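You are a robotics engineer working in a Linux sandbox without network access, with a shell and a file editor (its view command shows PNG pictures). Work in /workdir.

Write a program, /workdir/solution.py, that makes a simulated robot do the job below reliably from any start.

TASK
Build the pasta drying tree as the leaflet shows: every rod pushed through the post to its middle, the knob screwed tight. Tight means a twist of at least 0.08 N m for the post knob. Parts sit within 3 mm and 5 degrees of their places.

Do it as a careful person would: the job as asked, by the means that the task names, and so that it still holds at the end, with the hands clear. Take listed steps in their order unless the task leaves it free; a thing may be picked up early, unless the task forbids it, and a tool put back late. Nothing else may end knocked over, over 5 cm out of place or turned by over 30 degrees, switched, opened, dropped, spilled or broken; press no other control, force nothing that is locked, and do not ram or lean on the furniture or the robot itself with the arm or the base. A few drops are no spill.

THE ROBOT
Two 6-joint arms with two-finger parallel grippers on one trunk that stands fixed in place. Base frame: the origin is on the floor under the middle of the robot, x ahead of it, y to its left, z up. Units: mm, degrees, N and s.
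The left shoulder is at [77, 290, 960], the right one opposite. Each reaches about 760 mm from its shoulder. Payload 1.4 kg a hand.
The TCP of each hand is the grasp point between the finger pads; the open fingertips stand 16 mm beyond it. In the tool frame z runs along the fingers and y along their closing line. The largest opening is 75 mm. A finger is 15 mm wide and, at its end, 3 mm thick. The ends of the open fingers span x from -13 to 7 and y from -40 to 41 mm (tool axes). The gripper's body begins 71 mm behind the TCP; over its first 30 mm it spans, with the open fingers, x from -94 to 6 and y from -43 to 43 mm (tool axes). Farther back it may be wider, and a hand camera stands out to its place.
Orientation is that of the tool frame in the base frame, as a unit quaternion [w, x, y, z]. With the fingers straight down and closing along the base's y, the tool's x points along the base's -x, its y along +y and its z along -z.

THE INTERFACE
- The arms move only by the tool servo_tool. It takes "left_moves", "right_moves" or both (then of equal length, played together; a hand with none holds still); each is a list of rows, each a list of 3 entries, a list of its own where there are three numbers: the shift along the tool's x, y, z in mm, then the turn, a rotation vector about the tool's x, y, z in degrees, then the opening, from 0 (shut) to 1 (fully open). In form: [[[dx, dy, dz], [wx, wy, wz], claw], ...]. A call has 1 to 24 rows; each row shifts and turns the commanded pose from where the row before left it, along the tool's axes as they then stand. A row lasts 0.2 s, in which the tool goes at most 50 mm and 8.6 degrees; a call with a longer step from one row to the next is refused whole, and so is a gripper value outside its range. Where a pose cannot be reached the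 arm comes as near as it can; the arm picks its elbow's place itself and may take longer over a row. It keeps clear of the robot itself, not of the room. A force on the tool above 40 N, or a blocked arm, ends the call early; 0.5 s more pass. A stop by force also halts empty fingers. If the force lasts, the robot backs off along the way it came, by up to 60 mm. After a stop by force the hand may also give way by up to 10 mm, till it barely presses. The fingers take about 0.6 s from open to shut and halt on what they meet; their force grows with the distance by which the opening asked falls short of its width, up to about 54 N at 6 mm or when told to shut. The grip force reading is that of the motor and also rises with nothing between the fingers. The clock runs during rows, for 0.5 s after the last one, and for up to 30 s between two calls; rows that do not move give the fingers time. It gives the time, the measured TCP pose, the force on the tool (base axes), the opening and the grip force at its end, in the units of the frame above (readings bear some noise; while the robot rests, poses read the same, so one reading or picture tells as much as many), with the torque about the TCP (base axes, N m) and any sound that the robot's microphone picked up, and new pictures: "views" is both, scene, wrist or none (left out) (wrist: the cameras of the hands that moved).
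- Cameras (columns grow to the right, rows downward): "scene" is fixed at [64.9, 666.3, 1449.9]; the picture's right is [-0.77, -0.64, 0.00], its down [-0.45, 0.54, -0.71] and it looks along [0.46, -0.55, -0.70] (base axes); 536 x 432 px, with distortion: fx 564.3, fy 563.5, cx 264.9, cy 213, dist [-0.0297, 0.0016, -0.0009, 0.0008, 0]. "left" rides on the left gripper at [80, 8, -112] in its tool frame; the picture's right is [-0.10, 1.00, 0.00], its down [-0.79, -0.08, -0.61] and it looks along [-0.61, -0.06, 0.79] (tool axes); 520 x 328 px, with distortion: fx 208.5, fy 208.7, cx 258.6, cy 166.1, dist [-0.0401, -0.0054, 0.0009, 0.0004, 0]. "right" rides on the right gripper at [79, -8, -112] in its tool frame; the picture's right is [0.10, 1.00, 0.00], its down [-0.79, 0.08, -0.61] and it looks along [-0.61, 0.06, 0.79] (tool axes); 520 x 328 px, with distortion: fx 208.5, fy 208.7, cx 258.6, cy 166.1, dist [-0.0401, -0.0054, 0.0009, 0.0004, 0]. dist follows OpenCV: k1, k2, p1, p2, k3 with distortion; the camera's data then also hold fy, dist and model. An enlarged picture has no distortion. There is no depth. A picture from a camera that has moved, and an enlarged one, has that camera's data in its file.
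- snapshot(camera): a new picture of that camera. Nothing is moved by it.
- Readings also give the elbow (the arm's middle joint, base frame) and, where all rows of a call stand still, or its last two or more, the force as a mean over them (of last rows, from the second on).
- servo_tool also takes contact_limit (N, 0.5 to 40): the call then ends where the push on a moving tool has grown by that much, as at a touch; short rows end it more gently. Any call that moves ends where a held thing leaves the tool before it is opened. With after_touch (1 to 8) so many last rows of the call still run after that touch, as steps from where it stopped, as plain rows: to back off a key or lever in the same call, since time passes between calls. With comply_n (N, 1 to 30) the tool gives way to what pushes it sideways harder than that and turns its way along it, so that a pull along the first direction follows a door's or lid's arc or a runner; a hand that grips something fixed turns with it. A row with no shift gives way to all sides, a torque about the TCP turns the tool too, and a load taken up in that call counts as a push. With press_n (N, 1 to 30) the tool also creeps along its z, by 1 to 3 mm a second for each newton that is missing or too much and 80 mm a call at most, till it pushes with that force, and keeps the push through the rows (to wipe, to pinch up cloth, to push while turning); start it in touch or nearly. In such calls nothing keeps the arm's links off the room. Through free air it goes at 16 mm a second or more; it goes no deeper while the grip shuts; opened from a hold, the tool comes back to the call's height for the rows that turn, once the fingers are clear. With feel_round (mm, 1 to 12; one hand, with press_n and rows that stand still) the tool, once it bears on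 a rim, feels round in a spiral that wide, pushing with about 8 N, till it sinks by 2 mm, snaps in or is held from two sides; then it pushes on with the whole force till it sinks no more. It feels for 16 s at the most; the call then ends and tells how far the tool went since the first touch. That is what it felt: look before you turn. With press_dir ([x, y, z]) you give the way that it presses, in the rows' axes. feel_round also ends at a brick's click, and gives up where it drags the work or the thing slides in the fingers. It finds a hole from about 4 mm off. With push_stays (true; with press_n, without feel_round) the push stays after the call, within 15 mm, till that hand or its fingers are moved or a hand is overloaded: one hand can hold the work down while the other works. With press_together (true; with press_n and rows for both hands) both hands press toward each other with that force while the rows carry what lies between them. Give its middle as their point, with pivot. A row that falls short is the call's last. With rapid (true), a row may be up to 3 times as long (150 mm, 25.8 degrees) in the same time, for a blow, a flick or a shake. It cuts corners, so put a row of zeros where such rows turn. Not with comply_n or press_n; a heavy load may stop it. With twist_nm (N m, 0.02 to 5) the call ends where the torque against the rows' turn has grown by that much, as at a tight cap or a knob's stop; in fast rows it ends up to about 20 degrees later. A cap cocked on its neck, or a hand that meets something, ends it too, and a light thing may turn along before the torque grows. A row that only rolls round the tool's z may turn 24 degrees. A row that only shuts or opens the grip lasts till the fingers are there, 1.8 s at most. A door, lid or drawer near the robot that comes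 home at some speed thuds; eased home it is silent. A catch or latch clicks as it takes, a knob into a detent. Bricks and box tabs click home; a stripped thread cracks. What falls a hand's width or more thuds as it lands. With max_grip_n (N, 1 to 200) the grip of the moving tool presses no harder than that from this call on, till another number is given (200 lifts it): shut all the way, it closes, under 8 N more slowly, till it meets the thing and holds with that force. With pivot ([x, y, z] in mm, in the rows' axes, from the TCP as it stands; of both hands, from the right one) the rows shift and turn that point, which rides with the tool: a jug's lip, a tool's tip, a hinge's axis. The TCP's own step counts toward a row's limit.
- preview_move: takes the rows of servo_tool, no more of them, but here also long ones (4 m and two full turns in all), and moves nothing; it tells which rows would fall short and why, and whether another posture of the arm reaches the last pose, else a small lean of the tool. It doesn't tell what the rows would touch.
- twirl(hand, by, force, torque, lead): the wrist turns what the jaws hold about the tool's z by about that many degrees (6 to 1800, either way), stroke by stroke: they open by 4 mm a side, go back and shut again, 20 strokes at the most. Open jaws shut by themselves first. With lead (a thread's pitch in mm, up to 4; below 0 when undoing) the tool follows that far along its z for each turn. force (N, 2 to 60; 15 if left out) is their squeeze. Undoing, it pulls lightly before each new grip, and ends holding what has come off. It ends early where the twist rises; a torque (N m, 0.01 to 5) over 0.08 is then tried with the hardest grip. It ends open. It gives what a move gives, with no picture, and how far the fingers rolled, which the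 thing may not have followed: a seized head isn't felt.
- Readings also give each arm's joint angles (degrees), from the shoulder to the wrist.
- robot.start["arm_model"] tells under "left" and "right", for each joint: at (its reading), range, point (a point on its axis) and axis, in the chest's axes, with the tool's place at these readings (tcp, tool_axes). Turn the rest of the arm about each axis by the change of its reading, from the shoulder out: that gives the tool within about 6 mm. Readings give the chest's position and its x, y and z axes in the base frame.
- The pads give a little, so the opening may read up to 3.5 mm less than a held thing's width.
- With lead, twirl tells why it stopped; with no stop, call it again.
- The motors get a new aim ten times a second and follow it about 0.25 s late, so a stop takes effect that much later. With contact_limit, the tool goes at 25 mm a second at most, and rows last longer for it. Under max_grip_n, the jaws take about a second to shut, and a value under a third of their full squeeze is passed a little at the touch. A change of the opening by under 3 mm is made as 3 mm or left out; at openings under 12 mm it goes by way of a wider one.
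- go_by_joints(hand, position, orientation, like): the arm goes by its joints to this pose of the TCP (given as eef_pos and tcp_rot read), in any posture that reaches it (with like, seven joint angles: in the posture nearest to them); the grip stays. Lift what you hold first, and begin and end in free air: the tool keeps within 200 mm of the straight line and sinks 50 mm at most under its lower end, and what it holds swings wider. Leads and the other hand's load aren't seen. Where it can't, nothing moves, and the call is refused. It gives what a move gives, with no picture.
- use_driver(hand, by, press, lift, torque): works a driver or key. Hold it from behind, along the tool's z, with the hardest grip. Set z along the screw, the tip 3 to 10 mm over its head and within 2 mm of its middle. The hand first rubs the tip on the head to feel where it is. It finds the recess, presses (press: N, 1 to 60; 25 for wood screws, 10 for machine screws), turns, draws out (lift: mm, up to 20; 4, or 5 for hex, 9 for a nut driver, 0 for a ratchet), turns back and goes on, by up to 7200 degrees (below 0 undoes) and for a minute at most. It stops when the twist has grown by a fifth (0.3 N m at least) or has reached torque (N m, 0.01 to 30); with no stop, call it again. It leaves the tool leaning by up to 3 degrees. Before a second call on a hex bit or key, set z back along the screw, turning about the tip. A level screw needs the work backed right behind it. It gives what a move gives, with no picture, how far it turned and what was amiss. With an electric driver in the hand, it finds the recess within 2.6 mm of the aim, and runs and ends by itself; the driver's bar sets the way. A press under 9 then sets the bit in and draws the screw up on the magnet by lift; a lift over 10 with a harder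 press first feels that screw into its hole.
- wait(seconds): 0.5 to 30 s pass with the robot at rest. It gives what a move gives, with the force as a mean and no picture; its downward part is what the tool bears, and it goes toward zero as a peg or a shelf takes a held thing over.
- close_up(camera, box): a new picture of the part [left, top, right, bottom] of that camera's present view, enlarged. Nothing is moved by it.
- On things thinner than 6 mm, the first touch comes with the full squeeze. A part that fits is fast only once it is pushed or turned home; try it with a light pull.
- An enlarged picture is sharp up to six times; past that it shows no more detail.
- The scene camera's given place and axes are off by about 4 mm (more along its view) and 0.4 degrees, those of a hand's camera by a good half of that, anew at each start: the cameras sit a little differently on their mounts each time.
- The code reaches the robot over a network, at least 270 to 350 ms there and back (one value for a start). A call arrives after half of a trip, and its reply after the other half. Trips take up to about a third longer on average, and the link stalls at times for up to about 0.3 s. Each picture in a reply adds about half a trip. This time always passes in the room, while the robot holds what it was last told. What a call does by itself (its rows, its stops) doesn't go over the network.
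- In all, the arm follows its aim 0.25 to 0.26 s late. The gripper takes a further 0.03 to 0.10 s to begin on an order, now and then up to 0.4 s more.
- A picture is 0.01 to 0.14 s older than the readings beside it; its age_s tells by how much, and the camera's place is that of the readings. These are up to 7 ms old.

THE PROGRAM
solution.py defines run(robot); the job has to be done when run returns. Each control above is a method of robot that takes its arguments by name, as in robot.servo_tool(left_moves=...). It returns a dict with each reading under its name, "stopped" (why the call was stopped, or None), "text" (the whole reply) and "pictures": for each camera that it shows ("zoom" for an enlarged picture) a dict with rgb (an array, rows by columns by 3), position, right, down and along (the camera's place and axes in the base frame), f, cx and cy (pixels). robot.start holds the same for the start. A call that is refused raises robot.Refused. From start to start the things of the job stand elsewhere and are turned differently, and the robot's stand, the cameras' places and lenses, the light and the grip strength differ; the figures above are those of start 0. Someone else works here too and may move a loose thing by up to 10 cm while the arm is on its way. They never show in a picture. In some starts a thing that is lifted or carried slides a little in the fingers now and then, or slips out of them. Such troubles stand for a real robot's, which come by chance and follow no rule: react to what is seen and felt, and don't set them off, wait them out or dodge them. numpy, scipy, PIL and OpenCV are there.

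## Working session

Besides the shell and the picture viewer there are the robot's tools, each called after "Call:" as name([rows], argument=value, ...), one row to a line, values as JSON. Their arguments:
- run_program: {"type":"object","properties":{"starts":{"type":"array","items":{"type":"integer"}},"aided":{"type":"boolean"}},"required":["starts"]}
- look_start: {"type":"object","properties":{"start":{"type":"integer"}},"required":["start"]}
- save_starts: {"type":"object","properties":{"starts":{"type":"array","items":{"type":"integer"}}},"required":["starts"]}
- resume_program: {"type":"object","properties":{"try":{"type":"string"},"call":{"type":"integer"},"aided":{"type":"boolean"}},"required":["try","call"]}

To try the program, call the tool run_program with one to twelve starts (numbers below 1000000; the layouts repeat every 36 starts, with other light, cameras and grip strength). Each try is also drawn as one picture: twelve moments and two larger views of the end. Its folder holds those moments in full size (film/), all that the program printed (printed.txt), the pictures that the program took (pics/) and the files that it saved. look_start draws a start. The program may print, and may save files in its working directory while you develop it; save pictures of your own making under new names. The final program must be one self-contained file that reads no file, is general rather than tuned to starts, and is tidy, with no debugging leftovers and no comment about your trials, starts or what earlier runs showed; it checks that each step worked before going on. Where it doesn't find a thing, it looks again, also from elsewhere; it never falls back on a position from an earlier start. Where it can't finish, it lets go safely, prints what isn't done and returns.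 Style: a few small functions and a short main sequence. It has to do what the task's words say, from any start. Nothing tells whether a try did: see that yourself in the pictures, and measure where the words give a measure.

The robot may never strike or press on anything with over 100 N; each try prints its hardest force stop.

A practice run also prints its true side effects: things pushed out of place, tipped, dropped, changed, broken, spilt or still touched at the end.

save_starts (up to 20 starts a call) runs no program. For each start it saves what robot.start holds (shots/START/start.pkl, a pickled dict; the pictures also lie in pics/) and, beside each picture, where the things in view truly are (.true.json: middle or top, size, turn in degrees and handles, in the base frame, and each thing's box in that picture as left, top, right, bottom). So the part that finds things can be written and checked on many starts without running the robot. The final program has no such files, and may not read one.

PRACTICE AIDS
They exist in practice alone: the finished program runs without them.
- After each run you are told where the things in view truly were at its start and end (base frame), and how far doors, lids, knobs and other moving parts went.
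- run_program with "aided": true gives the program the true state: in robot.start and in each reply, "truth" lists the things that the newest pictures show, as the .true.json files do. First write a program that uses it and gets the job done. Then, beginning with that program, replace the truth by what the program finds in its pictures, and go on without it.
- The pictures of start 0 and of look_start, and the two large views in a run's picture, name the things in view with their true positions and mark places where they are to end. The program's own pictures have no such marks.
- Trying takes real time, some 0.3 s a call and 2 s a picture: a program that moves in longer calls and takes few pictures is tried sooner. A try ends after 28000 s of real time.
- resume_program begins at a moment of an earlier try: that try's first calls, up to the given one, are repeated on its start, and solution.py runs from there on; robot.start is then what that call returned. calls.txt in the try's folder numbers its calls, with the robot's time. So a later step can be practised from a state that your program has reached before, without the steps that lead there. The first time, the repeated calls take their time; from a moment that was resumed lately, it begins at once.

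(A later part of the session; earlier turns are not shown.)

```bash
cd /workdir; cat src/m4_cell.py; cat src/m5_see.py
```

```text
# ---------------------------------------------------------------- the work place

class Part:
    """A part of the kit: its outline, the balls that fill it, and where it was last seen."""

    def __init__(self, name, shape, balls, weight, width, resting, plan):
        self.name, self.shape, self.balls, self.weight = name, shape, balls, weight
        self.width = width                      # between the fingers
        self.resting = resting                  # its pose when it lies on the board
        self.plan = plan                        # its colour, length, width and height as seen from above
        self.lies, self.on = None, None         # its pose on what bears it: a hand, another part or nothing

    @property
    def pose(self):
        return frame_of(self.on) @ self.lies

    def put(self, pose, on=None):
        if isinstance(self.on, Arm):
            self.on.holds = None
        if isinstance(on, Arm):
            on.holds = self
        self.lies, self.on = None if pose is None else inv(frame_of(on)) @ pose, on


def frame_of(thing):
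    return np.eye(4) if thing is None else thing.tool if isinstance(thing, Arm) else thing.pose


FOOT = (np.vstack([chain([-100, y, 0], [100, y, 0], 14) for y in (-10, 10)]),
        1.5, 44, shift(0, 0, 12), (1, 220, 44, 18))
POST = (np.vstack([grid([0], [0], np.arange(12, POST_TOP, 12), [POST_R + 1]), grid((-4, 4), [0], (-14, -4), [9])]),
        2.1, 36, frame([-134, 0, 18], Z, X), (1, 312, 36, 20))
ROD = chain([0, 0, -136], [0, 0, 136], 6), .15, 10, frame([0, 0, 9], -Z, X), (2, 280, 10, 10)
BALL = np.array([[0, 0, 8, 14], [0, 0, 24, 18.]]), .15, 33, np.eye(4), (1, 30, 30, 22)
NOTHING = np.zeros((0, 4))
TRAVEL = np.array([1, 1, 1, .6, .6, .5])        # how much each joint counts toward a way's length


def gap(a, b):
    return (cdist(a[:, :3], b[:, :3]) - a[:, 3:] - b[:, 3]).min(initial=999)


class Cell:
    """The robot, the board and the parts."""

    def __init__(self, robot):
        self.robot = robot
        self.arms = self.left, self.right = Arm(robot, "left"), Arm(robot, "right")
        self.left.partner, self.right.partner = self.right, self.left
        self.lower = Part("lower foot", lambda eye: foot_shape(eye, True), *FOOT)
        self.cross = Part("cross foot", lambda eye: foot_shape(eye, False), *FOOT)
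        self.post = Part("post", post_shape, *POST)
        self.knob = Part("knob", knob_shape, *BALL)
        self.rods = [Part("rod", rod_shape, *ROD) for _ in RACK]
        self.parts = [self.lower, self.cross, self.post, self.knob] + self.rods
        self.board, self.site = None, None      # site: where the tree is to stand
        self.random = np.random.default_rng(0)

    def things(self, *ignore):
        """The balls of all parts that are in no hand."""
        return np.vstack([NOTHING] + [carried(p.pose, p.balls) for p in self.parts
                                      if p.lies is not None and not isinstance(p.on, Arm) and p not in ignore])

    def clearance(self, arm, q, obstacles, opening=None, load=NOTHING):
        """How far the arm and its load are from everything else, for each row of joint angles."""
        balls = arm.balls(np.atleast_2d(q), opening, load)
        upper, links = len(UPPER_ARM), len(UPPER_ARM) + len(FOREARM) + len(WRIST)
        hand = balls.shape[1] - len(load)
        (x, y, z), r = np.moveaxis(apply(inv(self.board), balls[..., :3]), -1, 0), balls[..., 3]
        board, wall, side_table, leaflet = z + 6, y + 416, np.maximum(480 - y, z - 220), 210 + .3 * z - x
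        room = np.min([board, wall, side_table, leaflet], 0) - r
        room[:, links:] = np.minimum(room, balls[..., 0] - r - 120)[:, links:]     # the robot's trunk
        return np.array([min(near, gap(b, obstacles), gap(b[links:], b[:upper]), gap(b[hand:], b[:links]))
                         for b, near in zip(balls, room[:, upper:].min(1))])

    def route(self, arm, goal, margin=22):
        """Stations on a free way to these joint angles. Near its ends the way may be as tight as they are."""
        start, obstacles = arm.q, np.vstack([self.things(), arm.partner.bulk()])

        def room(q):
            return self.clearance(arm, q, obstacles, load=arm.load)

        def free(qs):
            need = np.minimum(margin, np.min([c + .6 * np.abs(qs - q).max(1) for q, c in tight], 0))
            return all((room(qs[k::4]) >= need[k::4]).all() for k in range(min(4, len(qs))))

        def joined(a, b):
            return free(np.linspace(a, b, int(norm((a - b) * TRAVEL) / 2) + 4))

        tight = [(q, min(margin, room(q)[0] - 2)) for q in (start, goal)]
        if joined(start, goal):
            return [goal]
        out, home = [], []
        for spread in (8, 18, 30, 45, 45):
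            vias = start + self.random.random((60, 1)) * (goal - start) + self.random.normal(0, spread, (60, 6))
            vias = sorted((v for v in vias if arm.slack(v) > 3 and free(v[None])),
                          key=lambda v: norm((v - start) * TRAVEL) + norm((v - goal) * TRAVEL))
            for via in vias:
                leaves, arrives = joined(start, via), joined(via, goal)
                if leaves and arrives:
                    return [via, goal]
                out += [via] * leaves
                home += [via] * arrives
            for a, b in itertools.product(out[-6:], home[-6:]):
                if joined(a, b):
                    return [a, b, goal]
        raise Trouble(f"no free way for the {arm.name} arm")

    def travel(self, arm, pose):
        """Takes the tool to a pose round all obstacles."""
        arm.base, arm.way_out = arm.usual_base, None
        goal = arm.ik(pose)
        if arm.slack(goal) < 0 or self.clearance(arm, goal, self.things())[0] < -4:
            raise Trouble(f"out of the {arm.name} arm's reach")
        arm.sweep(*self.route(arm, goal))
        arm.confirm()
        arm.way_out, arm.doubt = pose, 1

    def park(self, arm):
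        pose = hand_pose([240, 270 * arm.side, 1000], -15 * arm.side, 90)
        if norm(untwist(inv(pose) @ arm.tool)) > 25:
            self.travel(arm, pose)
        arm.way_out = None

    def merit(self, arm, poses, obstacles, opening, load=NOTHING):
        """How comfortably the arm takes all these poses; below zero where it cannot."""
        q = np.array([arm.ik(pose) for pose in poses])
        slack = arm.slack(q).min()
        if slack < 2:
            return -99
        room = self.clearance(arm, q, obstacles, opening, load).min()
        return min(slack - 3, 2 * room + 4, 8 + min(slack, 25) / 2 + min(room, 12))


# ---------------------------------------------------------------- the first look round

SURVEY = [(290, 270, 1000, 0, 90, 0), (360, 170, 980, -100, 90, 40), (380, 120, 890, -40, 50, 100),
          (330, 220, 890, -60, 50, -40), (400, 100, 890, -10, 60, 0),
          (390, 40, 910, -40, 90, -70), (350, 90, 920, -80, 100, -60), (270, 80, 960, 10, 50, 110)]


def find_mount(arm, views):
    """How far the camera sits from its given place, by where the open fingers show in its pictures."""
    own = [copy.copy(view) for view in views if view.arm is arm]
    for view in own:
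        view.pose = arm.camera_as_read
    fit = Fit(own, lambda x: [(inv(shift(x)), fingers_shape)], [3, 3, 3], (6, 3.5, 2, 1))
    return fit.x if fit.share > .7 else np.zeros(3)


def calibrate(cell, sightings, mounts):
    """Fits each arm's joint offsets, base and camera mount, and the board's place, to sightings of the board."""
    expected = np.ravel([np.r_[np.zeros(9), mount, np.zeros(3)] for mount in mounts])
    spread = np.array([.7, .7, .7, 3, 3, 3, 15, 15, 4, .5, .5, 1, .3, .3, .3] * 2)
    usual = [arm.ik(hand_pose([380, 250 * arm.side, 800], 0, 90)) for arm in cell.arms]
    terms = []
    for view, fit in sightings:
        seen = inv(view.pose) @ fit.poses[0]
        wobble = np.array([untwist(inv(seen) @ twist(d) @ seen) for d in np.diag([.7, .7, .7, .15, .15, .15])])
        terms.append((view, inv(seen), np.linalg.cholesky(inv(2 * inv(fit.information) + wobble.T @ wobble))))

    def misfit(x):
        astray = []
        for arm, own, q in zip(cell.arms, x[:30].reshape(2, 15), usual):
            arm.offset, arm.camera = own[:6], twist(own[9:]) @ arm.camera_as_read
            arm.base = arm.usual_base = shift(own[6:9]) @ arm.base_as_read
            astray += list((arm.fk(q + arm.offset) - arm.fk(q))[:3, 3] + own[6:9])
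        cell.board = shift(x[30], x[31], BOARD_Z) @ turn(Z, x[32])
        errors = np.array([untwist(unseen @ inv(view.arm.camera_at(view.q_read)) @ cell.board) @ weight
                           for view, unseen, weight in terms])
        errors /= (1 + (errors ** 2).sum(1, keepdims=True) / 30) ** .35
        return np.r_[errors.ravel(), (x[:30] - expected) / spread, np.array(astray) / 3]

    misfit(least_squares(misfit, np.r_[expected, cell.board[:2, 3], 0], x_scale="jac", max_nfev=30).x)


def calibrate_on(cell, views):
    mounts = [find_mount(arm, views) for arm in cell.arms]
    sightings = [(view, sight_board(view, cell.board)) for view in views]
    for reaches in ((9, 4.5, 2), (4.5, 2, 2), None):
        sightings = [(view, fit) for view, fit in sightings if fit and fit.share > .5]
        log('sightings', [(v.arm.name[0], round(float(f.share), 2)) for v, f in sightings]) #dev
        if min(sum(view.arm is arm for view, _ in sightings) for arm in cell.arms) < 3:
            raise Trouble("the board was not found")
        calibrate(cell, sightings, mounts)
        for view in views:
            view.pose = view.arm.camera_at(view.q_read)
        if reaches:
            sightings = [(view, fit_board(view, cell.board, reaches)) for view in views]


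def look_round(cell, stops):
    """Pictures of the board from several sides, by both hands."""
    views = []
    for arm in cell.arms:
        cell.park(arm.partner)
        for x, y, z, azimuth, pitch, roll in stops:
            pose = hand_pose([x, y * arm.side, z], azimuth * arm.side, pitch, roll * arm.side)
            with contextlib.suppress(Trouble):
                if cell.post.lies is None or cell.merit(arm, [pose], cell.things(), FULL_OPEN) > 18:
                    cell.travel(arm, pose)
                    views.append(arm.look())
    cell.park(cell.right)
    return views


def fit_part(part, views, guess, spread, reaches):
    return Fit(views, lambda x: [(guess @ twist(x), part.shape)], spread, reaches)


def attitudes(cell, part):
    """The ways in which a part may lie at a place where it shows from above."""
    if part is cell.post:
        return [turn(Z, end) @ part.resting @ turn(Z, spin) for end, spin in grid((0, 180), (0, 45, 90, 135))]
    if part is cell.knob:
        return [part.resting] + [shift(0, 0, 17) @ turn(Z, a) @ turn(Y, 78) @ shift(0, 0, -20) for a in range(0, 360, 45)]
    return [part.resting @ turn(X, tilt) for tilt in (0, 22, -22)]


def search(cell, views, part):
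    """Seeks a lying part all over the table: where the pictures agree on its colour, then by its outline."""
    colour, length, width, level = part.plan
    plans = np.array([plan_view(view, BOARD_Z + level) for view in views])
    plan = (plans[..., colour].sum(0) / (plans.sum((0, 3)) + .5)) ** 2
    cells, known = grid(MAP_X, MAP_Y, [BOARD_Z]), cell.things(part)
    known = known[known[:, 2] < BOARD_Z + 50]
    x, y, _ = apply(inv(cell.board), cells).T
    free = ((cdist(cells[:, :2], known[:, :2]) - known[:, 3]).min(1) > 0) & (x > -290) & (x < 185) & (np.abs(y) < 470)

    def template(x, y):
        outside = np.maximum(np.abs(x) - length / 2, np.abs(y) - width / 2)
        return ((outside < 0) - .6 * ((outside > 3) & (outside < 12)))[:, None]

    yaws = np.arange(-90, 90, 4) if length > width else [0]
    places = best_matches((plan * free.reshape(plan.shape))[..., None], template, 4 * int(length / 8 + 5), yaws, 3)
    fits = []
    for place, attitude in ((p, a) for a in attitudes(cell, part) for p in places):
        if all(fit.share < .7 for fit in fits) or len(fits) < len(places):
            guess = shift(BOARD_Z * Z) @ place @ attitude
            fits.append(fit_part(part, views, guess, [8, 8, 8, 8, 4, 4], (9, 6, 4, 2)))
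    return max(fits, key=lambda fit: fit.share * (fit.count > 30))


def find(cell, parts, views=()):
    """Finds lying parts, and looks again from more sides while some are missing."""
    views, parts = list(views), list(parts)
    for part in parts:
        part.put(None)
    for stops in ([], SURVEY[:4], SURVEY[4:], [np.add(stop, [-30, 60, 40, 0, 0, 0]) for stop in SURVEY]):
        views += look_round(cell, stops) if stops else []
        while parts and views:
            fit, part = max(((search(cell, views, part), part) for part in parts), key=lambda o: o[0].share)
            log('search', part.name, untwist(fit.poses[0]), fit.count, round(fit.share, 2), truth(part)) #dev
            if fit.share < .45:
                break
            part.put(fit.poses[0])
            parts.remove(part)
        if not parts:
            return
    raise Trouble(f"the {parts[0].name} was not found")


def survey(cell):
    """Finds the board and all parts, and calibrates both arms on the way."""
    pictures = cell.robot.start["pictures"].values()
    first = [sight_board(View(p, camera_pose(p), white_balance(p["rgb"]))) for p in pictures]
    places = [fit.poses[0][:2, 3] for fit in first if fit]
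    cell.board = shift(*(np.median(places, 0) if places else (400, 0)), BOARD_Z)
    views = look_round(cell, SURVEY)
    calibrate_on(cell, views)
    cell.post.put(cell.board @ CRADLE)
    for rod, place in zip(cell.rods, RACK):
        rod.put(cell.board @ place)
    find(cell, [cell.lower, cell.cross, cell.knob], views)


# ---------------------------------------------------------------- keeping track of parts

ARM_DOUBT = np.array([2.5, 2.5, 2.5, .5, .5, .5])


def freedom(thing):
    """The frame in which an arm or a part may be off, by how much as a rule, and by how much after a mishap."""
    if isinstance(thing, Arm):
        return thing.tool, thing.doubt * ARM_DOUBT, thing.doubt * ARM_DOUBT * 1.5
    if isinstance(thing.on, Arm):
        return np.eye(4), (1.5, .6, 1.5, 1.2, 1.5, .8), (6, .5, 6, 3, 6, 1)
    if thing.on:
        return thing.lies, (.3, .3, 3, .6, .6, 0), (0, 0, 12, 0, 0, 0)
    return shift(thing.lies[:3, 3]), (2.5, 2.5, .8, .6, .6, 2), (14, 14, 1, 1.5, 1.5, 6)


def displaced(thing, state, v):
    pivot = freedom(thing)[0]
    return pivot @ twist(v) @ inv(pivot) @ state


def unhidden(cell, part):
    """A part's outline without what the other parts hide."""
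    others = [p for p in cell.parts if p is not part and p.lies is not None and p.pose[2, 3] > part.pose[2, 3] - 40]
    balls = np.vstack([NOTHING] + [carried(inv(part.pose) @ p.pose, p.balls) for p in others])
    balls = balls[cdist(balls[:, :3], part.balls[:, :3]).min(1) < 160]

    def shape(eye):
        outline = part.shape(eye)
        outline = outline[outline[:, 7] > 0]
        return only(outline, ~behind_balls(outline[:, :3], eye, balls))
    return shape


def fit_state(views, start, shapes, reaches):
    """Fits the poses of some arms and parts to the views; start has each one's pose on what bears it."""
    arms, pivots = [thing for thing in start if isinstance(thing, Arm)], [freedom(thing)[0] for thing in start]
    chains = [(pivot, inv(pivot) @ state) for pivot, state in zip(pivots, start.values())]
    fixed = {part.on: frame_of(part.on) for part in shapes}
    as_taken = [(arm, arm.tool, [view for view in views if view.arm is arm]) for arm in arms]

    def state(x):
        return {thing: a @ twist(v) @ b for thing, (a, b), v in zip(start, chains, x.reshape(-1, 6))}

    def model(x):
        poses = state(x)
        for part in shapes:
            poses[part] = poses.get(part.on, fixed[part.on]) @ poses[part]
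        return [(tool @ inv(poses[arm]) @ poses[part], shapes[part], *own)
                for arm, tool, own in as_taken for part in shapes]

    fit = Fit(views, model, np.ravel([freedom(thing)[1] for thing in start]), reaches)
    fit.state, fit.pairs = state(fit.x), list(itertools.product(arms, shapes))
    fit.things = model(fit.x) #dev
    return fit


def weak(fit):
    """The arms and parts whose outlines lie badly on the pictures."""
    supports = [fit.support(k) for k in range(len(fit.pairs))]
    return [thing for pair, (found, shown) in zip(fit.pairs, supports) if found < .6 * shown - 2 for thing in pair]


def observe(cell, views, *parts, guesses=()):
    """Measures parts (bearers first) and the arms that took the views; guesses are other places for the parts."""
    shapes = {part: unhidden(cell, part) for part in parts}
    start = {**{view.arm: view.arm.tool for view in views}, **{part: part.lies for part in parts}}
    wide, coarse = [view for view in views if view.zoom < 1.01], (7, 4, 2)
    fits = [fit_state(wide, {**start, **guess}, shapes, coarse) for guess in [{}, *guesses]]
    best = max(fits, key=lambda fit: fit.score)
    scores = [int(f.score) for f in fits] #dev
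    for _ in range(24):
        if suspects := weak(best):
            thing = suspects[cell.random.integers(len(suspects))]
            guess = {thing: displaced(thing, start[thing], cell.random.normal(0, freedom(thing)[2]))}
            fit = fit_state(wide, {**best.state, **guess}, shapes, coarse)
            best = fit if fit.score > best.score + 4 else best
            scores.append(int(fit.score)) #dev
    fit = fit_state(views, best.state, shapes, (2.5, 1.5, .8))
    noted(views, fit, start, scores) #dev
    for part in parts:
        found, shown = fit.support(*[k for k, pair in enumerate(fit.pairs) if pair[1] is part])
        if found < max(12, .42 * shown):
            raise Missing(part)
    for thing, pose in fit.state.items():
        if isinstance(thing, Arm):
            thing.base, thing.doubt = pose @ inv(thing.tool) @ thing.base, .03
        else:
            thing.lies = pose


def viewpoints(cell, eye, marks, wanted, keep_out):
    """Poses from which a hand's camera sees the marks from about one of the wanted directions, best first."""
    options, wanted, focus = [], unit(np.array(wanted, float)), marks.mean(0)
    hiding = eye.partner.bulk()
    for _ in range(1500):
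        ideal = wanted[cell.random.integers(len(wanted))]
        way, far = unit(ideal + cell.random.normal(0, .3, 3)), cell.random.uniform(125, 260)
        camera = (frame(focus + far * way, cell.random.normal(size=3), -way)
                  @ turn(Y, cell.random.uniform(-28, 28)) @ turn(X, -20))
        q = eye.ik(camera @ inv(eye.camera))
        if eye.slack(q) > 4:
            hidden = behind_balls(marks, camera[:3, 3], hiding).mean()
            options.append((6 * norm(way - ideal) + 6 * hidden + far / 50 + norm((q - eye.q) * TRAVEL) / 150, q))
    obstacles = np.vstack([cell.things(), hiding, keep_out])
    for _, q in sorted(options, key=lambda option: option[0]):
        if cell.clearance(eye, q, obstacles)[0] > 22:
            yield eye.fk(q)


def watch(cell, eye, marks, wanted, keep_out):
    for pose in itertools.islice(viewpoints(cell, eye, marks, wanted, keep_out), 5):
        with contextlib.suppress(Trouble):
            return cell.travel(eye, pose)
    raise Trouble(f"the {eye.name} hand finds no place to look from")


def round_about(point, size):
    return point + size * np.vstack([np.eye(3), -np.eye(3)])
```

```bash
cd /workdir; cat old/m5_hands.py old/m6_fit.py; echo ------; cat dev/harness.py dev/lib.py dev/draw.py dev/mk.sh dev/see.py dev/util.py
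```

```text
# ---------------------------------------------------------------- picking and placing

def lifted(pose, height):
    return shift(0, 0, height) @ pose


def merit(cell, arm, poses, ignore=(), opening=None, load=None):
    """How comfortably the arm takes all these poses; below zero where it cannot."""
    q = np.array([arm.ik(pose) for pose in poses])
    slack = arm.slack(q).min()
    if slack < 0:
        return -99
    obstacles = np.vstack([carried(p.pose, p.balls) for p in cell.parts
                           if p.lies is not None and p.hand is None and p not in ignore])
    room = cell.clearance(arm, q, obstacles, opening, load).min()
    return min(slack - 3, 2 * room + 4, 8 + min(slack, 25) / 2 + min(room, 12))


def measure(cell, part, views, spread=(6, 6, 3, 2, 2, 4), reaches=(10, 6, 3, 2)):
    fit = fit_part(part, views, part.pose, spread, reaches)
    log('measure', part.name, fit.x, fit.count, '%.2f' % fit.share); show(part.name.replace(' ', ''), views, [(fit.poses[0], part.shape)], 2)
    if fit.share < .55 or fit.count < 25:
        return False
    part.put(fit.poses[0], part.hand)
    return True


def unhidden(cell, part):
    """A part's outline without what the other parts hide."""
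    balls = np.vstack([carried(inv(part.pose) @ p.pose, p.balls)
                       for p in cell.parts if p is not part and p.lies is not None])

    def shape(eye):
        outline = part.shape(eye)
        return only(outline, ~behind_balls(outline[:, :3], eye, balls))
    return shape


def observe(cell, views, *wanted, reaches=(9, 5, 3, 2, 1)):
    """Fits parts, each given with its spread, to views; those from other stops than the first may be a little off."""
    parts, spreads = zip(*wanted)
    things = [(part.pose, unhidden(cell, part)) for part in parts]
    stops = [[view for view in views if view.stop == stop] for stop in dict.fromkeys(view.stop for view in views)]
    middles = [stop[0].pose @ shift(0, 0, 150) for stop in stops[1:]]

    def errors(x):
        return [np.eye(4)] + [T @ twist(v) @ inv(T) for T, v in zip(middles, x.reshape(-1, 6)[len(parts):])]

    def model(x):
        return [(error @ pose @ twist(v), shape, *stop) for stop, error in zip(stops, errors(x))
                for (pose, shape), v in zip(things, x.reshape(-1, 6))]

    fit = Fit(views, model, np.ravel(spreads + ((3, 3, 3, .5, .5, .5),) * len(middles)), reaches)
    log('observe', [p.name for p in parts], fit.x.round(1).tolist(), [(int(a), round(float(b), 2)) for a, b in map(fit.support, range(len(fit.poses)))]) #dev
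    show('obs', views, model(fit.x), 1.5) #dev
    for part, pose in zip(parts, fit.poses):
        part.put(pose, part.hand)
    for stop, error in zip(stops, errors(fit.x)):
        for view in stop:
            view.pose = inv(error) @ view.pose
        if stop[0].stop[1] == stop[0].arm.moves:
            stop[0].arm.sight = inv(error) @ stop[0].arm.sight
    return fit


def pick(cell, arm, part, grasp, opening, width):
    arm.opening = opening
    cell.travel(arm, part.pose @ grasp @ shift(0, 0, -60))
    if not measure(cell, part, [arm.look()]):
        raise Trouble(f"the {part.name} is not where it was")
    arm.glide(part.pose @ grasp @ shift(0, 0, -25), part.pose @ grasp, step=6)
    log('at grasp', untwist(inv(part.pose @ grasp) @ arm.tool))
    held = arm.set_fingers(0)
    log('width', held)
    part.put(part.pose, arm)
    arm.glide(lifted(arm.tool, 60))
    if abs(arm.width - width) > 4:
        raise Trouble(f"the {part.name} is not in the hand")


def put_down(cell, arm, part, place, opening):
    tool = place @ inv(part.lies)
    cell.travel(arm, lifted(tool, 50))
    arm.glide(lifted(tool, 12), lifted(tool, -2), step=4)
    part.put(place)
    arm.set_fingers(opening)
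    arm.glide(arm.tool @ shift(0, 0, -60))


def foot_grasps(places):
    return [shift(x, 0, 9) @ turn(Z, flip) @ turn(Y, 180 - lean)
            for x in places for flip in (0, 180) for lean in (0, 15, 30, -15)]


# ---------------------------------------------------------------- fitting parts together

def viewpoints(cell, eye, focus, wanted, keep_out=np.zeros((0, 4)), hiding=None):
    """Joint angles at which a hand's camera sees the focus from about one of the wanted directions, best first."""
    options, wanted = [], unit(np.array(wanted, float))
    for _ in range(1500):
        ideal = wanted[cell.random.integers(len(wanted))]
        way, far = unit(ideal + cell.random.normal(0, .3, 3)), cell.random.uniform(125, 260)
        camera = (frame(focus + far * way, cell.random.normal(size=3), -way)
                  @ turn(Y, cell.random.uniform(-28, 28)) @ turn(X, -20))
        q = eye.ik(camera @ inv(eye.camera))
        if eye.slack(q) > 3:
            cost = 6 * norm(way - ideal) + far / 50 + norm((q - eye.q) * TRAVEL) / 150
            options.append((cost, q, camera[:3, 3]))
    obstacles = np.vstack([cell.obstacles(eye), keep_out])
    other = cell.other(eye)
    hiding = other.balls(other.q) if hiding is None else hiding
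    for _, q, place in sorted(options, key=lambda option: option[0]):
        if not behind_balls(focus[None], place, hiding)[0] and cell.clearance(eye, q, obstacles)[0] > 22:
            yield q


def watch(cell, eye, focus, wanted, **more):
    for q in itertools.islice(viewpoints(cell, eye, focus, wanted, **more), 5):
        with contextlib.suppress(Trouble):
            return eye.sweep(*cell.route(eye, q))
    raise Trouble(f"the {eye.name} hand finds no place to look from")


def round_about(point, size):
    return point + size * np.vstack([np.eye(3), -np.eye(3)])


def engage(arm, part, nose, mouth, see, depth, tolerance, tries=12):
    """Brings the nose of a held part (a frame on it) into a mouth (a function that gives its frame) along their z."""
    def error():
        return untwist(inv(mouth()) @ part.pose @ nose)

    def tool_for(z):
        return mouth() @ shift(0, 0, z) @ inv(part.lies @ nose)

    run_up, lags = arm.run_up(tool_for(-14), tool_for(-3)), [untwist(inv(arm.tool) @ arm.wanted)]
    for _ in range(tries):
        for _ in range(6):
            arm.close_in(tool_for(-3) @ twist(np.mean(lags[-3:], 0)), run_up)
            lags.append(untwist(inv(arm.tool) @ arm.wanted))
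            log('  by readings', error()) #dev
            if norm(error()[:2]) < tolerance:
                see()
                log('  by sight', error()) #dev
                if norm(error()[:2]) < tolerance:
                    break
        back = arm.wanted
        arm.glide(shift(mouth()[:3, 2] * (depth + 3)) @ back, step=3)
        see()
        log('pushed', error(), arm.force) #dev
        if error()[2] > depth / 3:
            return
        arm.glide(shift(mouth()[:3, 2] * -5) @ back, step=4)
        see()
    raise Trouble(f"the {part.name} does not go in")
------


# ---------------------------------------------------------------- dev harness
import pickle, time, traceback, os
np.set_printoptions(precision=2, suppress=True, linewidth=190)
LOG = []
def log(*a): print('[%d]' % SPY.n, *a, file=open('log.txt', 'a'))
class Spy:
    def __init__(s, robot, n=0):
        global SPY
        SPY = s; s.__dict__.update(r=robot, start=robot.start, Refused=robot.Refused, n=n, last=robot.start, truth={})
        LOG.append(('start', {}, robot.start, time.time())); s.note(robot.start)
    def note(s, r):
        for t in r.get('truth') or []:
            s.truth[t['name']] = t
    def __getattr__(s, name):
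        if name.startswith('__'): raise AttributeError(name)
        def f(**k):
            r = getattr(s.r, name)(**k); s.n += 1; LOG.append((name, k, r, time.time())); s.note(r)
            if 'left_eef_pos' in r: s.last = r
            return r
        return f
def save(): pickle.dump(LOG, open('log.pkl', 'wb'))
def show(name, views, things=(), scale=1, cols=3):
    ims = overlay(views, things, scale)
    h = max(i.shape[0] for i in ims); w = max(i.shape[1] for i in ims); cols = min(cols, len(ims))
    out = np.zeros((h * ((len(ims) + cols - 1) // cols), w * cols, 3), np.uint8)
    for k, im in enumerate(ims): out[k // cols * h:k // cols * h + im.shape[0], k % cols * w:k % cols * w + im.shape[1]] = im
    cv2.imwrite('o%04d_%s.jpg' % (SPY.n, name), out[:, :, ::-1], [1, 92])
def checkpoint(cell, name, **extra):
    arms = [{k: v for k, v in a.__dict__.items() if k not in ('robot', 'wide', 'holds')} for a in cell.arms]
    parts = [(p.lies, p.hand and p.hand.name) for p in cell.parts]
    more = {k: v for k, v in cell.__dict__.items() if isinstance(v, (np.ndarray, int, float))}
    pickle.dump((SPY.n, SPY.first, arms, parts, more, extra), open('ck_%s.pkl' % name, 'wb')); log('checkpoint', name, 'call', SPY.n)
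def restore(robot, path):
    n, first, arms, parts, more, extra = pickle.load(open('/workdir/runs/' + path, 'rb'))
    spy = Spy(robot, n); spy.__dict__.update(start=first, first=first); cell = Cell(spy)
    for a, d in zip(cell.arms, arms): a.__dict__.update(d)
    for p, (lies, hand) in zip(cell.parts, parts): 
        p.lies, p.hand = lies, hand and getattr(cell, hand)
        if hand: p.hand.holds = p
    cell.__dict__.update(more)
    return cell, extra
def fresh(robot):
    spy = Spy(robot); spy.first = robot.start
    return Cell(spy)
def tr(*names): return [(n, SPY.truth[n]['centre'], SPY.truth[n]['yaw'], SPY.truth[n]['tilt']) for n in names if n in SPY.truth]
def guarded(f):
    def run(robot):
        try: f(robot)
        except Exception: log(traceback.format_exc())
        finally: save()
    return run
import glob,pickle,json
from util import *
for f in sorted(glob.glob('/workdir/src/m*.py'))+['/workdir/dev/draw.py']: exec(compile(open(f).read(),f,'exec'))
np.set_printoptions(precision=2,suppress=True,linewidth=190)
def truth(s):
    T={}
    for c in ['scene','left','right']:
        for t in json.load(open(f'/workdir/shots/{s}/pics/000_{c}.true.json'))['things']: T[(t['name'],tuple(t['centre']))]=t
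    return list(T.values())
def survey_views(run,s):
    L=load(run,s)
    class Rb: start=L[0][2]
    c=Cell(Rb); V=[]
    for n,k,r,t in L[1:]:
        if 'left_eef_pos' in r:
            for a in c.arms: a.take_reading(r)
        elif n=='snapshot':
            a=c.left if k['camera']=='left' else c.right; p=r['pictures'][a.name]
            v=View(p,a.camera_at(a.q_read),a.balance); v.q_read,v.arm=a.q_read,a; V.append(v)
    return c,V
def true_board(s):
    T=truth(s); b=[t for t in T if t['name']=='dowel board'][0]
    ys=np.array([t['centre'][:2] for t in T if t['name']=='drying rod']); return shift(*b['centre'][:2],752)@turn(Z,-np.degrees(np.polyfit(ys[:,1],ys[:,0],1)[0]))
def calibrated(s,run=10):
    c,V=survey_views(run,s); A,c.board=pickle.load(open(f'/tmp/cal{s}.pkl','rb'))
    for a,o in zip(c.arms,A): a.offset,a.base,a.camera=o
    for v in V: v.pose=v.arm.camera_at(v.q_read)
    c.post.put(c.board @ CRADLE)
    for rod, place in zip(c.rods, RACK): rod.put(c.board @ place)
    return c,V
class Replay:
    """feeds recorded replies to an experiment offline"""
    Refused=type('Refused',(Exception,),{})
    def __init__(s,L): s.L=L; s.start=L[0][2]; s.i=0
    def __getattr__(s,name):
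        if name.startswith('__'): raise AttributeError(name)
        def f(**k):
            s.i+=1; assert s.L[s.i][0]==name,(s.i,name,s.L[s.i][0]); return s.L[s.i][2]
        return f
exec(open('/workdir/dev/harness.py').read())
def offline(run,ck,start=None):
    """cell restored from a checkpoint + generator of (call, view) with the arms' readings kept current"""
    L=load(run,start); os.makedirs('/tmp/off',exist_ok=True); os.chdir('/tmp/off'); os.system('rm -f /tmp/off/*')
    cell,x=restore(Replay(L),ck); n0=SPY.n
    def gen():
        for i,(n,k,r,t) in enumerate(L[1:]):
            SPY.n=n0+i+1
            if 'left_eef_pos' in r:
                for a in cell.arms:
                    if a.name+'_moves' in k or k.get('hand')==a.name: a.take_reading(r); a.moves+=1; a.sight=np.eye(4)
            else:
                a=getattr(cell,k['camera']); p=list(r['pictures'].values())[0]
                v=View(p,a.sight@a.camera_at(a.q_read),a.balance,p['f']/a.wide.focal[0]); v.arm,v.q_read,v.stop=a,a.q_read,(a.name,a.moves); yield v
    return cell,x,gen()
def log(*a): print('[%d]'%SPY.n,*a)
def overlay(views,things,scale=1):
    out=[]
    for v in views:
        im=np.uint8(np.clip(v.layers[...,:3]*(150/np.percentile(v.layers[...,:3],85))-3,0,255)); im=cv2.resize(im,None,fx=scale,fy=scale,interpolation=cv2.INTER_CUBIC)
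        for pose,shape,*o in things:
            if o and v not in o: continue
            E=seen_at(inv(v.pose)@pose,shape); E=E[E[:,7]>0]
            if not len(E): continue
            e,n,w,sh=find_edges(v,E,2); uv=v.pixel(E[:,:3]); good=(w>.2)&(np.abs(((uv-e)*n).sum(1))<1.2)
            for p,g,s,ok in zip(uv,good,sh,v.shows(uv)):
                if ok: cv2.circle(im,tuple(int(round(((q+.5)*scale-.5)*8)) for q in p),8,(0,255,0) if g else (255,0,0) if s else (255,255,0),-1,cv2.LINE_AA,3)
        out.append(im)
    return out
def campose(p): return frame(p['position'],np.array(p['right']),np.array(p['along']))
#!/bin/bash
# mk.sh experiment.py... : sources + harness + experiment -> solution.py
cd /workdir; cat src/m*.py dev/draw.py dev/harness.py $(for f in "$@"; do echo dev/$f; done) > solution.py; python3 -c "import ast;ast.parse(open('solution.py').read())" && wc -l solution.py
import sys,glob,cv2,numpy as np
sys.path.insert(0,'/workdir/dev'); from util import mont,rdir
# see.py RUN[:START] cols size pattern...
r=sys.argv[1].split(':'); d=rdir(int(r[0]),r[1] if len(r)>1 else None); F=[f for p in sys.argv[4:] for f in sorted(glob.glob(d+'/'+p))]
mont([cv2.imread(f)[:,:,::-1] for f in F],'a',int(sys.argv[2]),[f.split('/')[-1][:-4] for f in F],float(sys.argv[3])); print(len(F))
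import numpy as np, cv2, pickle
def load(run):
    import glob
    d=glob.glob(f'/workdir/runs/{run:03d}_*')[0]
    return pickle.load(open(d+'/log.pkl','rb'))
def mont(ims,name,cols=3,labels=None,size=None):
    h=max(i.shape[0] for i in ims); w=max(i.shape[1] for i in ims)
    out=np.zeros((h*((len(ims)+cols-1)//cols),w*cols,3),np.uint8)
    for k,im in enumerate(ims):
        im=np.ascontiguousarray(im).copy()
        if labels: cv2.putText(im,str(labels[k]),(4,18),0,0.6,(255,255,0),2)
        out[k//cols*h:k//cols*h+im.shape[0],k%cols*w:k%cols*w+im.shape[1]]=im
    if size: out=cv2.resize(out,None,fx=size,fy=size,interpolation=cv2.INTER_AREA)
    cv2.imwrite('/workdir/pics/'+name+'.png',out[:,:,::-1])
def pics(L):
    return [(i,c,p) for i,(n,k,r,t) in enumerate(L) for c,p in r.get('pictures',{}).items()]
import glob
def rdir(run,start=None): return sorted(glob.glob(f'/workdir/runs/{run:03d}_*'+('' if start is None else f'start{start}')))[0]
def load(run,start=None): return pickle.load(open(rdir(run,start)+'/log.pkl','rb'))
```

```bash
cd /workdir; for f in e10 e11 e12 e13 rod1 e16 e17 e18 e19; do echo "### $f"; cat dev/$f.py; done
```

```text
### e10
def goal(arm): return arm.fk(arm.goal + arm.offset)
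@guarded
def run(robot):
    cell, x = restore(robot, '016_start0/ck_post.pkl'); arm, eye = cell.left, cell.right; post = cell.post
    G0 = lifted(goal(arm), 25); tip = post.lies @ shift(0, 0, -22); rng = np.random.default_rng(1)
    sign = np.sign(arm.ik(lifted(G0, 12)) - arm.ik(G0)); base = np.abs(arm.ik(lifted(G0, 12)) - arm.ik(G0)); log(sign * base)
    for play, n, wait in ((1.2, 9, 1), (1.2, 3, 1), (2, 2, 1), (2, 4, 1), (2, 8, 1), (3, 2, 1), (3, 4, 1), (3, 8, 1), (3, 14, 1), (2, 4, 4)):
        E, Q = [], []
        for k in range(10):
            G = shift(rng.normal(0, 1, 3)) @ G0; b = arm.ik(G); a = b + sign * np.maximum(base, play)
            arm.play(np.vstack([np.linspace(arm.goal + arm.offset, a, 4)[1:], a, np.linspace(a, b, n + 1)[1:]] + [b] * wait))
            E.append(untwist(inv(G @ tip) @ arm.tool @ tip)); Q.append(arm.q - b)
        log(play, n, wait, 'mean', np.mean(E, 0), 'sd', np.std(E, 0), 'q sd', np.std(Q, 0))
### e11
@guarded
def run(robot):
    cell, x = restore(robot, '016_start0/ck_post.pkl'); arm, eye = cell.left, cell.right; lower, cross, post = cell.lower, cell.cross, cell.post
    focus = lower.pose[:3, 3] + 22 * Z
    arm.glide(lifted(arm.tool, 15))
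    def mouth(): return cross.pose @ shift(0, 0, 12) @ turn(Z, 90 + x['spin']) @ turn(X, 180)
    nose = shift(0, 0, -22) @ turn(X, 180)
    def see(s=1): observe(cell, [arm.look(), eye.look(), eye.look(round_about(focus, 36))], (cross, (2 * s, 2 * s, s, .3, .3, s)), (post, (s, s, s, .5 * s, .5 * s, s)))
    see(3)
    for k in range(6):
        engage(arm, post, nose, mouth, see, 15, 1)
        if k < 5: arm.glide(lifted(arm.wanted, 28), step=3); see()
    for k in range(3):
        r = arm.glide(lifted(arm.wanted, -8), step=3); see(); log('deeper', untwist(inv(mouth()) @ post.pose @ nose), arm.force, [l for l in r['text'].split('\n') if not l.startswith(('left', 'right', 'chest'))])
    checkpoint(cell, 'post_in', **x); log(tr('drilled post', 'cross foot', 'lower foot'))
### e12
@guarded
def run(robot):
    cell, x = restore(robot, '016_start0/ck_post.pkl'); arm, eye = cell.left, cell.right; lower, cross, post = cell.lower, cell.cross, cell.post
    focus = lower.pose[:3, 3] + 22 * Z
    arm.glide(lifted(arm.tool, 15))
    def mouth(): return cross.pose @ shift(0, 0, 12) @ turn(Z, 90 + x['spin']) @ turn(X, 180)
    nose = shift(0, 0, -22) @ turn(X, 180); part = post
    def see(s=1): observe(cell, [arm.look(), eye.look(round_about(focus, 45))], (cross, (2 * s, 2 * s, s, .3, .3, s)), (post, (s, s, s, .5 * s, .5 * s, s)))
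    def error(): return untwist(inv(mouth()) @ part.pose @ nose)
    def tool_for(z): return mouth() @ shift(0, 0, z) @ inv(part.lies @ nose)
    observe(cell, [arm.look(), eye.look()], (cross, (4, 4, 2, .3, .3, 2)), (post, (3, 3, 3, 1, 1, 2))); see()
    run_up, lags = arm.run_up(tool_for(-14), tool_for(-2)), [untwist(inv(arm.tool) @ arm.wanted)]
    for trial in range(5):
        for _ in range(10):
            arm.close_in(tool_for(-1.5) @ twist(np.mean(lags[-3:], 0)), run_up)
            lags.append(untwist(inv(arm.tool) @ arm.wanted))
            if norm(error()[:2]) < .8:
                see(); log('  by sight', error())
                if norm(error()[:2]) < .8: break
        g = arm.wanted
        def extra(r): return [l for l in r['text'].split('\n') if not l.startswith(('left', 'right', 'chest', 't:'))]
        for F in (2, 4, 6, 8, 10, 12, 14, 17, 20, 24, 28):
            arm.press = (post.lies @ nose)[:3, 3], -F * Z
            r = arm.play([arm.goal + arm.offset] * 3); see(); log(F, error(), arm.force, extra(r))
            if F == 4:
                checkpoint(cell, 'mouth', **x)
                for a in (2, -2, 0):
                    c = mouth(); arm.glide(c @ turn(Z, a) @ inv(c) @ g, step=3); see(); log('  yaw', a, error())
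            if error()[2] > 4: break
        return
### e13
def extra(r): return [l for l in r['text'].split('\n') if not l.startswith(('left', 'right', 'chest', 't:'))]
@guarded
def run(robot):
    cell, x = restore(robot, '021_start0/ck_mouth.pkl'); arm, eye = cell.left, cell.right; lower, cross, post = cell.lower, cell.cross, cell.post
    focus = lower.pose[:3, 3] + 22 * Z
    def mouth(): return cross.pose @ shift(0, 0, 12) @ turn(Z, 90 + x['spin']) @ turn(X, 180)
    nose = shift(0, 0, -22) @ turn(X, 180); part = post
    def see(s=2): observe(cell, [arm.look(), eye.look(), eye.look(round_about(focus, 45))], (cross, (2 * s, 2 * s, s, .3 * s, .3 * s, s)), (post, (s, s, s, .5 * s, .5 * s, s)))
    def error(): return untwist(inv(mouth()) @ part.pose @ nose)
    def tool_for(z, yaw=0): return mouth() @ shift(0, 0, z) @ turn(Z, yaw) @ inv(part.lies @ nose)
    for P in (4, 10, 18):
        for k in range(8):
            z = min(error()[2] + 4, 22)
            arm.press = (post.lies @ nose)[:3, 3], -2.5 * Z
            r = arm.glide(*[tool_for(z, a) for a in (0, 2.5, -2.5, 0)], step=4); see(); log(k, error(), arm.force, extra(r))
            if error()[2] > 21: break
        arm.press = (post.lies @ nose)[:3, 3], -P * Z
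        r = arm.glide(tool_for(22), step=4); r = arm.play([arm.goal + arm.offset] * 4); see(); log('pressed', P, error(), arm.force, extra(r), tr('drilled post', 'cross foot', 'lower foot'))
        arm.press = None
        r = arm.glide(tool_for(22), step=4)
        checkpoint(cell, 'post_in%d' % P, **x)
        g = arm.wanted
        r = arm.glide(lifted(g, 14), step=2); see(4); log('pulled', error(), arm.force, extra(r), tr('drilled post', 'cross foot', 'lower foot'))
        r = arm.glide(lifted(g, 4), step=2); see(4)
### rod1
def rod_grasp(s, lean, flip=180): return shift(0, 0, s) @ turn(Y, 90 - lean) @ turn(Z, flip) @ shift(0, 0, -7)

def relocate(part, views, guesses):
    fits = [fit_part(part, views, guess, (4, 4, 1.5, 1, 1, 1), (7, 4, 2.5)) for guess in guesses]
    best = max(fits, key=lambda fit: fit.count); log('relocate', [int(f.count) for f in fits])
    part.put(best.poses[0], part.hand)

def leaned(pose, way, angle):
    edge = frame(pose[:3, 3], way, Z) @ shift(POST_R, 0, 0)
    return edge @ turn(Y, angle) @ inv(edge) @ pose

def fetch(cell, arm, rod, g):
    arm.opening = 28
    cell.travel(arm, rod.pose @ g @ shift(0, 0, -50))
    observe(cell, [arm.look()], (rod, (1, 4, 5, .7, .3, .01)))
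    arm.glide(rod.pose @ g @ shift(0, 0, -20), rod.pose @ g, step=5)
    log('width', arm.set_fingers(0, max_grip_n=20)); rod.put(rod.pose, arm)
    arm.glide(lifted(arm.tool, 50))
    observe(cell, [arm.look()], (rod, (2, 2, 3, 1, 1, .01))); log('in hand', untwist(rod.lies @ g))

def thread(cell, arm, rod, hole, roll, PITCH=3, soft=6):
    post, eye = cell.post, cell.other(arm)
    def bore(): return post.pose @ hole
    def error(): return untwist(inv(bore()) @ rod.pose @ turn(Z, -roll))
    def tool_for(line, z): return line @ shift(0, 0, z) @ turn(Z, roll) @ inv(rod.lies) if rod.hand else None
    def see(s=1, guesses=None):
        views = [arm.look(), eye.look(), eye.look(round_about(bore()[:3, 3], 50))]
        if guesses: relocate(post, views[1:2], guesses)
        observe(cell, views, (post, (2 * s, 2 * s, s, .5 * s, .5 * s, s)), (rod, (s, s, s, .5 * s, .5 * s, .01)))
    def entry(): return bore() @ shift(0, 0, -POST_R) @ turn(Y, PITCH) @ shift(0, 0, -ROD_END)
    def state(name): log(name, 'rod', error(), 'post', untwist(inv(frame(upright[:3, 3], way, Z)) @ post.pose @ inv(upright) @ frame(upright[:3, 3], way, Z)), arm.force, tr('drilled post', 'cross foot'))
    cell.travel(arm, tool_for(entry(), -22))
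    watch(cell, eye, apply(bore(), [0, 0, -20]), [bore()[:3, :3] @ [-.8, .6 * arm.side, z] for z in (-.2, .3)])
    log('eye', apply(inv(bore()), eye.camera_at(eye.q_read)[:3, 3]))
    see(2); arm.glide(tool_for(entry(), -8), step=4); see()
    def miss(): return apply(inv(bore()) @ rod.pose, [0, 0, ROD_END])
    run_up, lags = arm.run_up(tool_for(entry(), -14), tool_for(entry(), -3)), [untwist(inv(arm.tool) @ arm.wanted)]
    for _ in range(10):
        arm.close_in(tool_for(entry(), -3) @ twist(np.mean(lags[-3:], 0)), run_up)
        lags.append(untwist(inv(arm.tool) @ arm.wanted)); log('  by readings', miss())
        if norm(miss()[:2]) < .8:
            see(); log('  by sight', miss())
            if norm(miss()[:2]) < .8: break
    upright, way = post.pose, unit(bore()[:3, 2] * [1, 1, 0])
    line = leaned(upright, way, PITCH) @ hole
    def guesses(stroke): return [post.pose] + [shift(way * d) @ leaned(upright, way, PITCH) for d in np.arange(0, stroke, 10)]
    arm.glide(shift(way * 10) @ arm.wanted, tool_for(line, -122), step=2); see(2, guesses(30)); state('in')
    g = inv(rod.lies); rod.put(rod.pose); arm.set_fingers(28); see(2, [post.pose, upright]); state('released')
    arm.glide(rod.pose @ shift(0, 0, -130) @ g, step=8); see(2); state('back')
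    arm.set_fingers(0, max_grip_n=soft); rod.put(rod.pose, arm)
    for z in (-105, -70, -35, 0):
        arm.glide(tool_for(line, z), step=4); see(2, guesses(40)); state(z)
    rod.put(rod.pose); arm.set_fingers(28); see(2, guesses(30) + [upright]); state('released')
    arm.glide(arm.tool @ shift(0, 0, -40)); see(2); state('away')
### e16
@guarded
def run(robot):
    cell, x = restore(robot, '024_start0/ck_in.pkl'); eye, arm = cell.left, cell.right; lower, cross, post = cell.lower, cell.cross, cell.post
    rod = cell.rods[0]; hole = x['hole']; roll = x['roll']
    def mouth(): return post.pose @ hole @ shift(0, 0, -18)
    nose = shift(0, 0, 140) @ turn(Z, -roll)
    def error(): return untwist(inv(mouth()) @ rod.pose @ nose)
    def tool_for(z): return mouth() @ shift(0, 0, z) @ inv(rod.lies @ nose)
    def see(s=1): observe(cell, [arm.look(), eye.look(), eye.look(round_about(mouth()[:3, 3], 45))], (post, (2 * s, 2 * s, s, .5 * s, .5 * s, s)), (rod, (s, s, 2 * s, .5 * s, .5 * s, .01)))
    g = inv(rod.lies); rod.put(rod.pose); arm.set_fingers(28); see(2); log('released', error(), untwist(post.pose))
    arm.glide(rod.pose @ shift(0, 0, -130) @ g, step=8); see(2); log('back', error(), untwist(post.pose))
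    checkpoint(cell, 'back', **x)
    log('width', arm.set_fingers(0, max_grip_n=20)); rod.put(rod.pose, arm); see(2); log('gripped', error(), untwist(post.pose))
    lag = untwist(inv(arm.tool) @ arm.wanted)
    for z in (60, 90, 120, 150, 158):
        arm.glide(tool_for(z), step=4); log('by readings', z, error()); see(2); log(z, error(), untwist(post.pose), arm.force, tr('drilled post', 'cross foot'))
    rod.put(rod.pose); arm.set_fingers(28); see(2); log('released', error(), untwist(post.pose))
    arm.glide(arm.tool @ shift(0, 0, -40)); see(2); log('away', error(), untwist(post.pose))
    V = [arm.look(round_about(post.pose @ hole @ [0, 0, 0, 1], 0)[:, :3] if 0 else round_about(apply(mouth(), [0, 0, 18]), 30)), eye.look(round_about(apply(mouth(), [0, 0, 18]), 30))]
    show('end', V, [(p.pose, p.shape) for p in (post, rod)], 1.5, 2)
    checkpoint(cell, 'rod1', **x)
### e17
@guarded
def run(robot):
    cell, x = restore(robot, '023_start0/ck_post_free.pkl'); arm = cell.right; post = cell.post
    for k, h in ((0, 0), (1, 7)):
        rod = cell.rods[k]; rod.put(cell.board @ RACK[k] @ turn(X, 180))
        hole = HOLES[h] if (post.pose @ HOLES[h])[1, 2] > 0 else HOLES[h] @ turn(X, 180)
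        fetch(cell, arm, rod, rod_grasp(80, -15))
        thread(cell, arm, rod, hole, -55)
        cell.park(cell.left)
        checkpoint(cell, 'rod%d' % k)
### e18
@guarded
def run(robot):
    cell, x = restore(robot, '023_start0/ck_post_free.pkl'); arm, eye = cell.right, cell.left; post, knob = cell.post, cell.knob
    log(untwist(knob.pose), SPY.truth.get('post knob'))
    at = knob.pose[:3, 3]; knob.put(shift(at))
    opts = [(merit(cell, arm, [knob.pose @ g, knob.pose @ g @ shift(0, 0, -60)], [knob], 56), a, g) for a in range(-30, 120, 10) for g in [hand_pose([0, 0, 24], a, 42)]]
    log([(int(o[0]), o[1]) for o in opts]); _, a0, g = max(opts, key=lambda o: o[0])
    arm.opening = 56
    cell.travel(arm, knob.pose @ g @ shift(0, 0, -60))
    observe(cell, [arm.look()], (knob, (5, 5, 1, .5, .5, .01)))
    arm.glide(knob.pose @ g @ shift(0, 0, -20), knob.pose @ g, step=5)
    log('width', arm.set_fingers(0, max_grip_n=15)); knob.put(knob.pose, arm)
    arm.glide(lifted(arm.tool, 60)); log('width', arm.width)
    observe(cell, [arm.look()], (knob, (2, 2, 2, 2, 2, .01))); log('in hand', untwist(knob.lies @ g))
    def tool_for(z, az): return shift(apply(post.pose, [0, 0, POST_TOP + z])) @ turn(Z, az - a0) @ inv(knob.lies)
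    cell.travel(arm, tool_for(38, 55))
    focus = apply(post.pose, [0, 0, POST_TOP + 20])
    watch(cell, eye, focus, [[-.2, 1, -.1]])
    log('eye', eye.camera_at(eye.q_read)[:3, 3] - focus)
    V = [arm.look(), eye.look(), eye.look(round_about(focus + 20 * Z, 40))]
    observe(cell, V, (post, (4, 4, 3, 1, 1, 2)), (knob, (1, 1, 1, 2, 2, .01)))
    arm.glide(tool_for(18, 70), step=4)
    V = [arm.look(), arm.look(round_about(focus, 35)), eye.look(), eye.look(round_about(focus, 35))]
    observe(cell, V, (post, (2, 2, 2, .5, .5, 2)), (knob, (1, 1, 1, 2, 2, .01)))
    show('hover', V, [(p.pose, p.shape) for p in (post, knob)], 1.5, 2)
    log(untwist(inv(post.pose) @ knob.pose))
    checkpoint(cell, 'knob', a0=a0)
### e19
def extra(r): return [l for l in r['text'].split('\n') if not l.startswith(('left', 'right', 'chest', 't:'))]
@guarded
def run(robot):
    cell, x = restore(robot, '028_start0/ck_knob.pkl'); arm, eye = cell.right, cell.left; post, knob = cell.post, cell.knob; a0 = x['a0']
    lies = knob.lies
    def tool_for(z, az): return shift(apply(post.pose, [0, 0, POST_TOP + z])) @ turn(Z, az - a0) @ inv(lies)
    focus = apply(post.pose, [0, 0, POST_TOP + 10])
    def see(name):
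        observe(cell, [arm.look(round_about(focus, 45)), eye.look(round_about(focus, 45))], (post, (2, 2, 1, .5, .5, 1)), (knob, (1, 1, 1, 2, 2, .01)), reaches=(5, 3, 2, 1))
        log(name, error(), arm.force, tr('post knob', 'drilled post'))
    def error(): return untwist(inv(post.pose @ shift(0, 0, POST_TOP)) @ knob.pose)
    run_up, lags = arm.run_up(tool_for(25, 70), tool_for(14, 70)), [untwist(inv(arm.tool) @ arm.wanted)]
    for _ in range(8):
        arm.close_in(tool_for(14, 70) @ twist(np.mean(lags[-3:], 0)), run_up)
        lags.append(untwist(inv(arm.tool) @ arm.wanted)); log('  by readings', error())
        if norm(error()[:2]) < .7:
            see('by sight'); lies = knob.lies
            if norm(error()[:2]) < .7: break
    g = arm.wanted
    for d in (4, 7, 10):
        r = arm.glide(lifted(g, -d), step=2); log(extra(r)); see('down %d' % d)
    checkpoint(cell, 'knob_on', a0=a0)
    arm.press = apply(knob.lies, [0, 0, 0]), -1.5 * Z
    z = error()[2]
    r = arm.glide(*[tool_for(z - 1, a) for a in range(60, 9, -10)], step=30); log(extra(r)); see('turned')
    arm.press = None
    knob.put(knob.pose); arm.set_fingers(46); see('open')
    for k in range(40):
        z = error()[2]
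        arm.glide(*[tool_for(z, a) for a in range(20, 71, 10)], step=30)
        arm.set_fingers(0, max_grip_n=8)
        r = arm.glide(*[tool_for(z, a) for a in range(60, 9, -10)], step=30); log(extra(r), arm.width, r['right_moment'])
        arm.set_fingers(46)
        if k % 4 == 0: see('stroke %d' % k)
        if knob.pose[2, 3] < 1000: break
```

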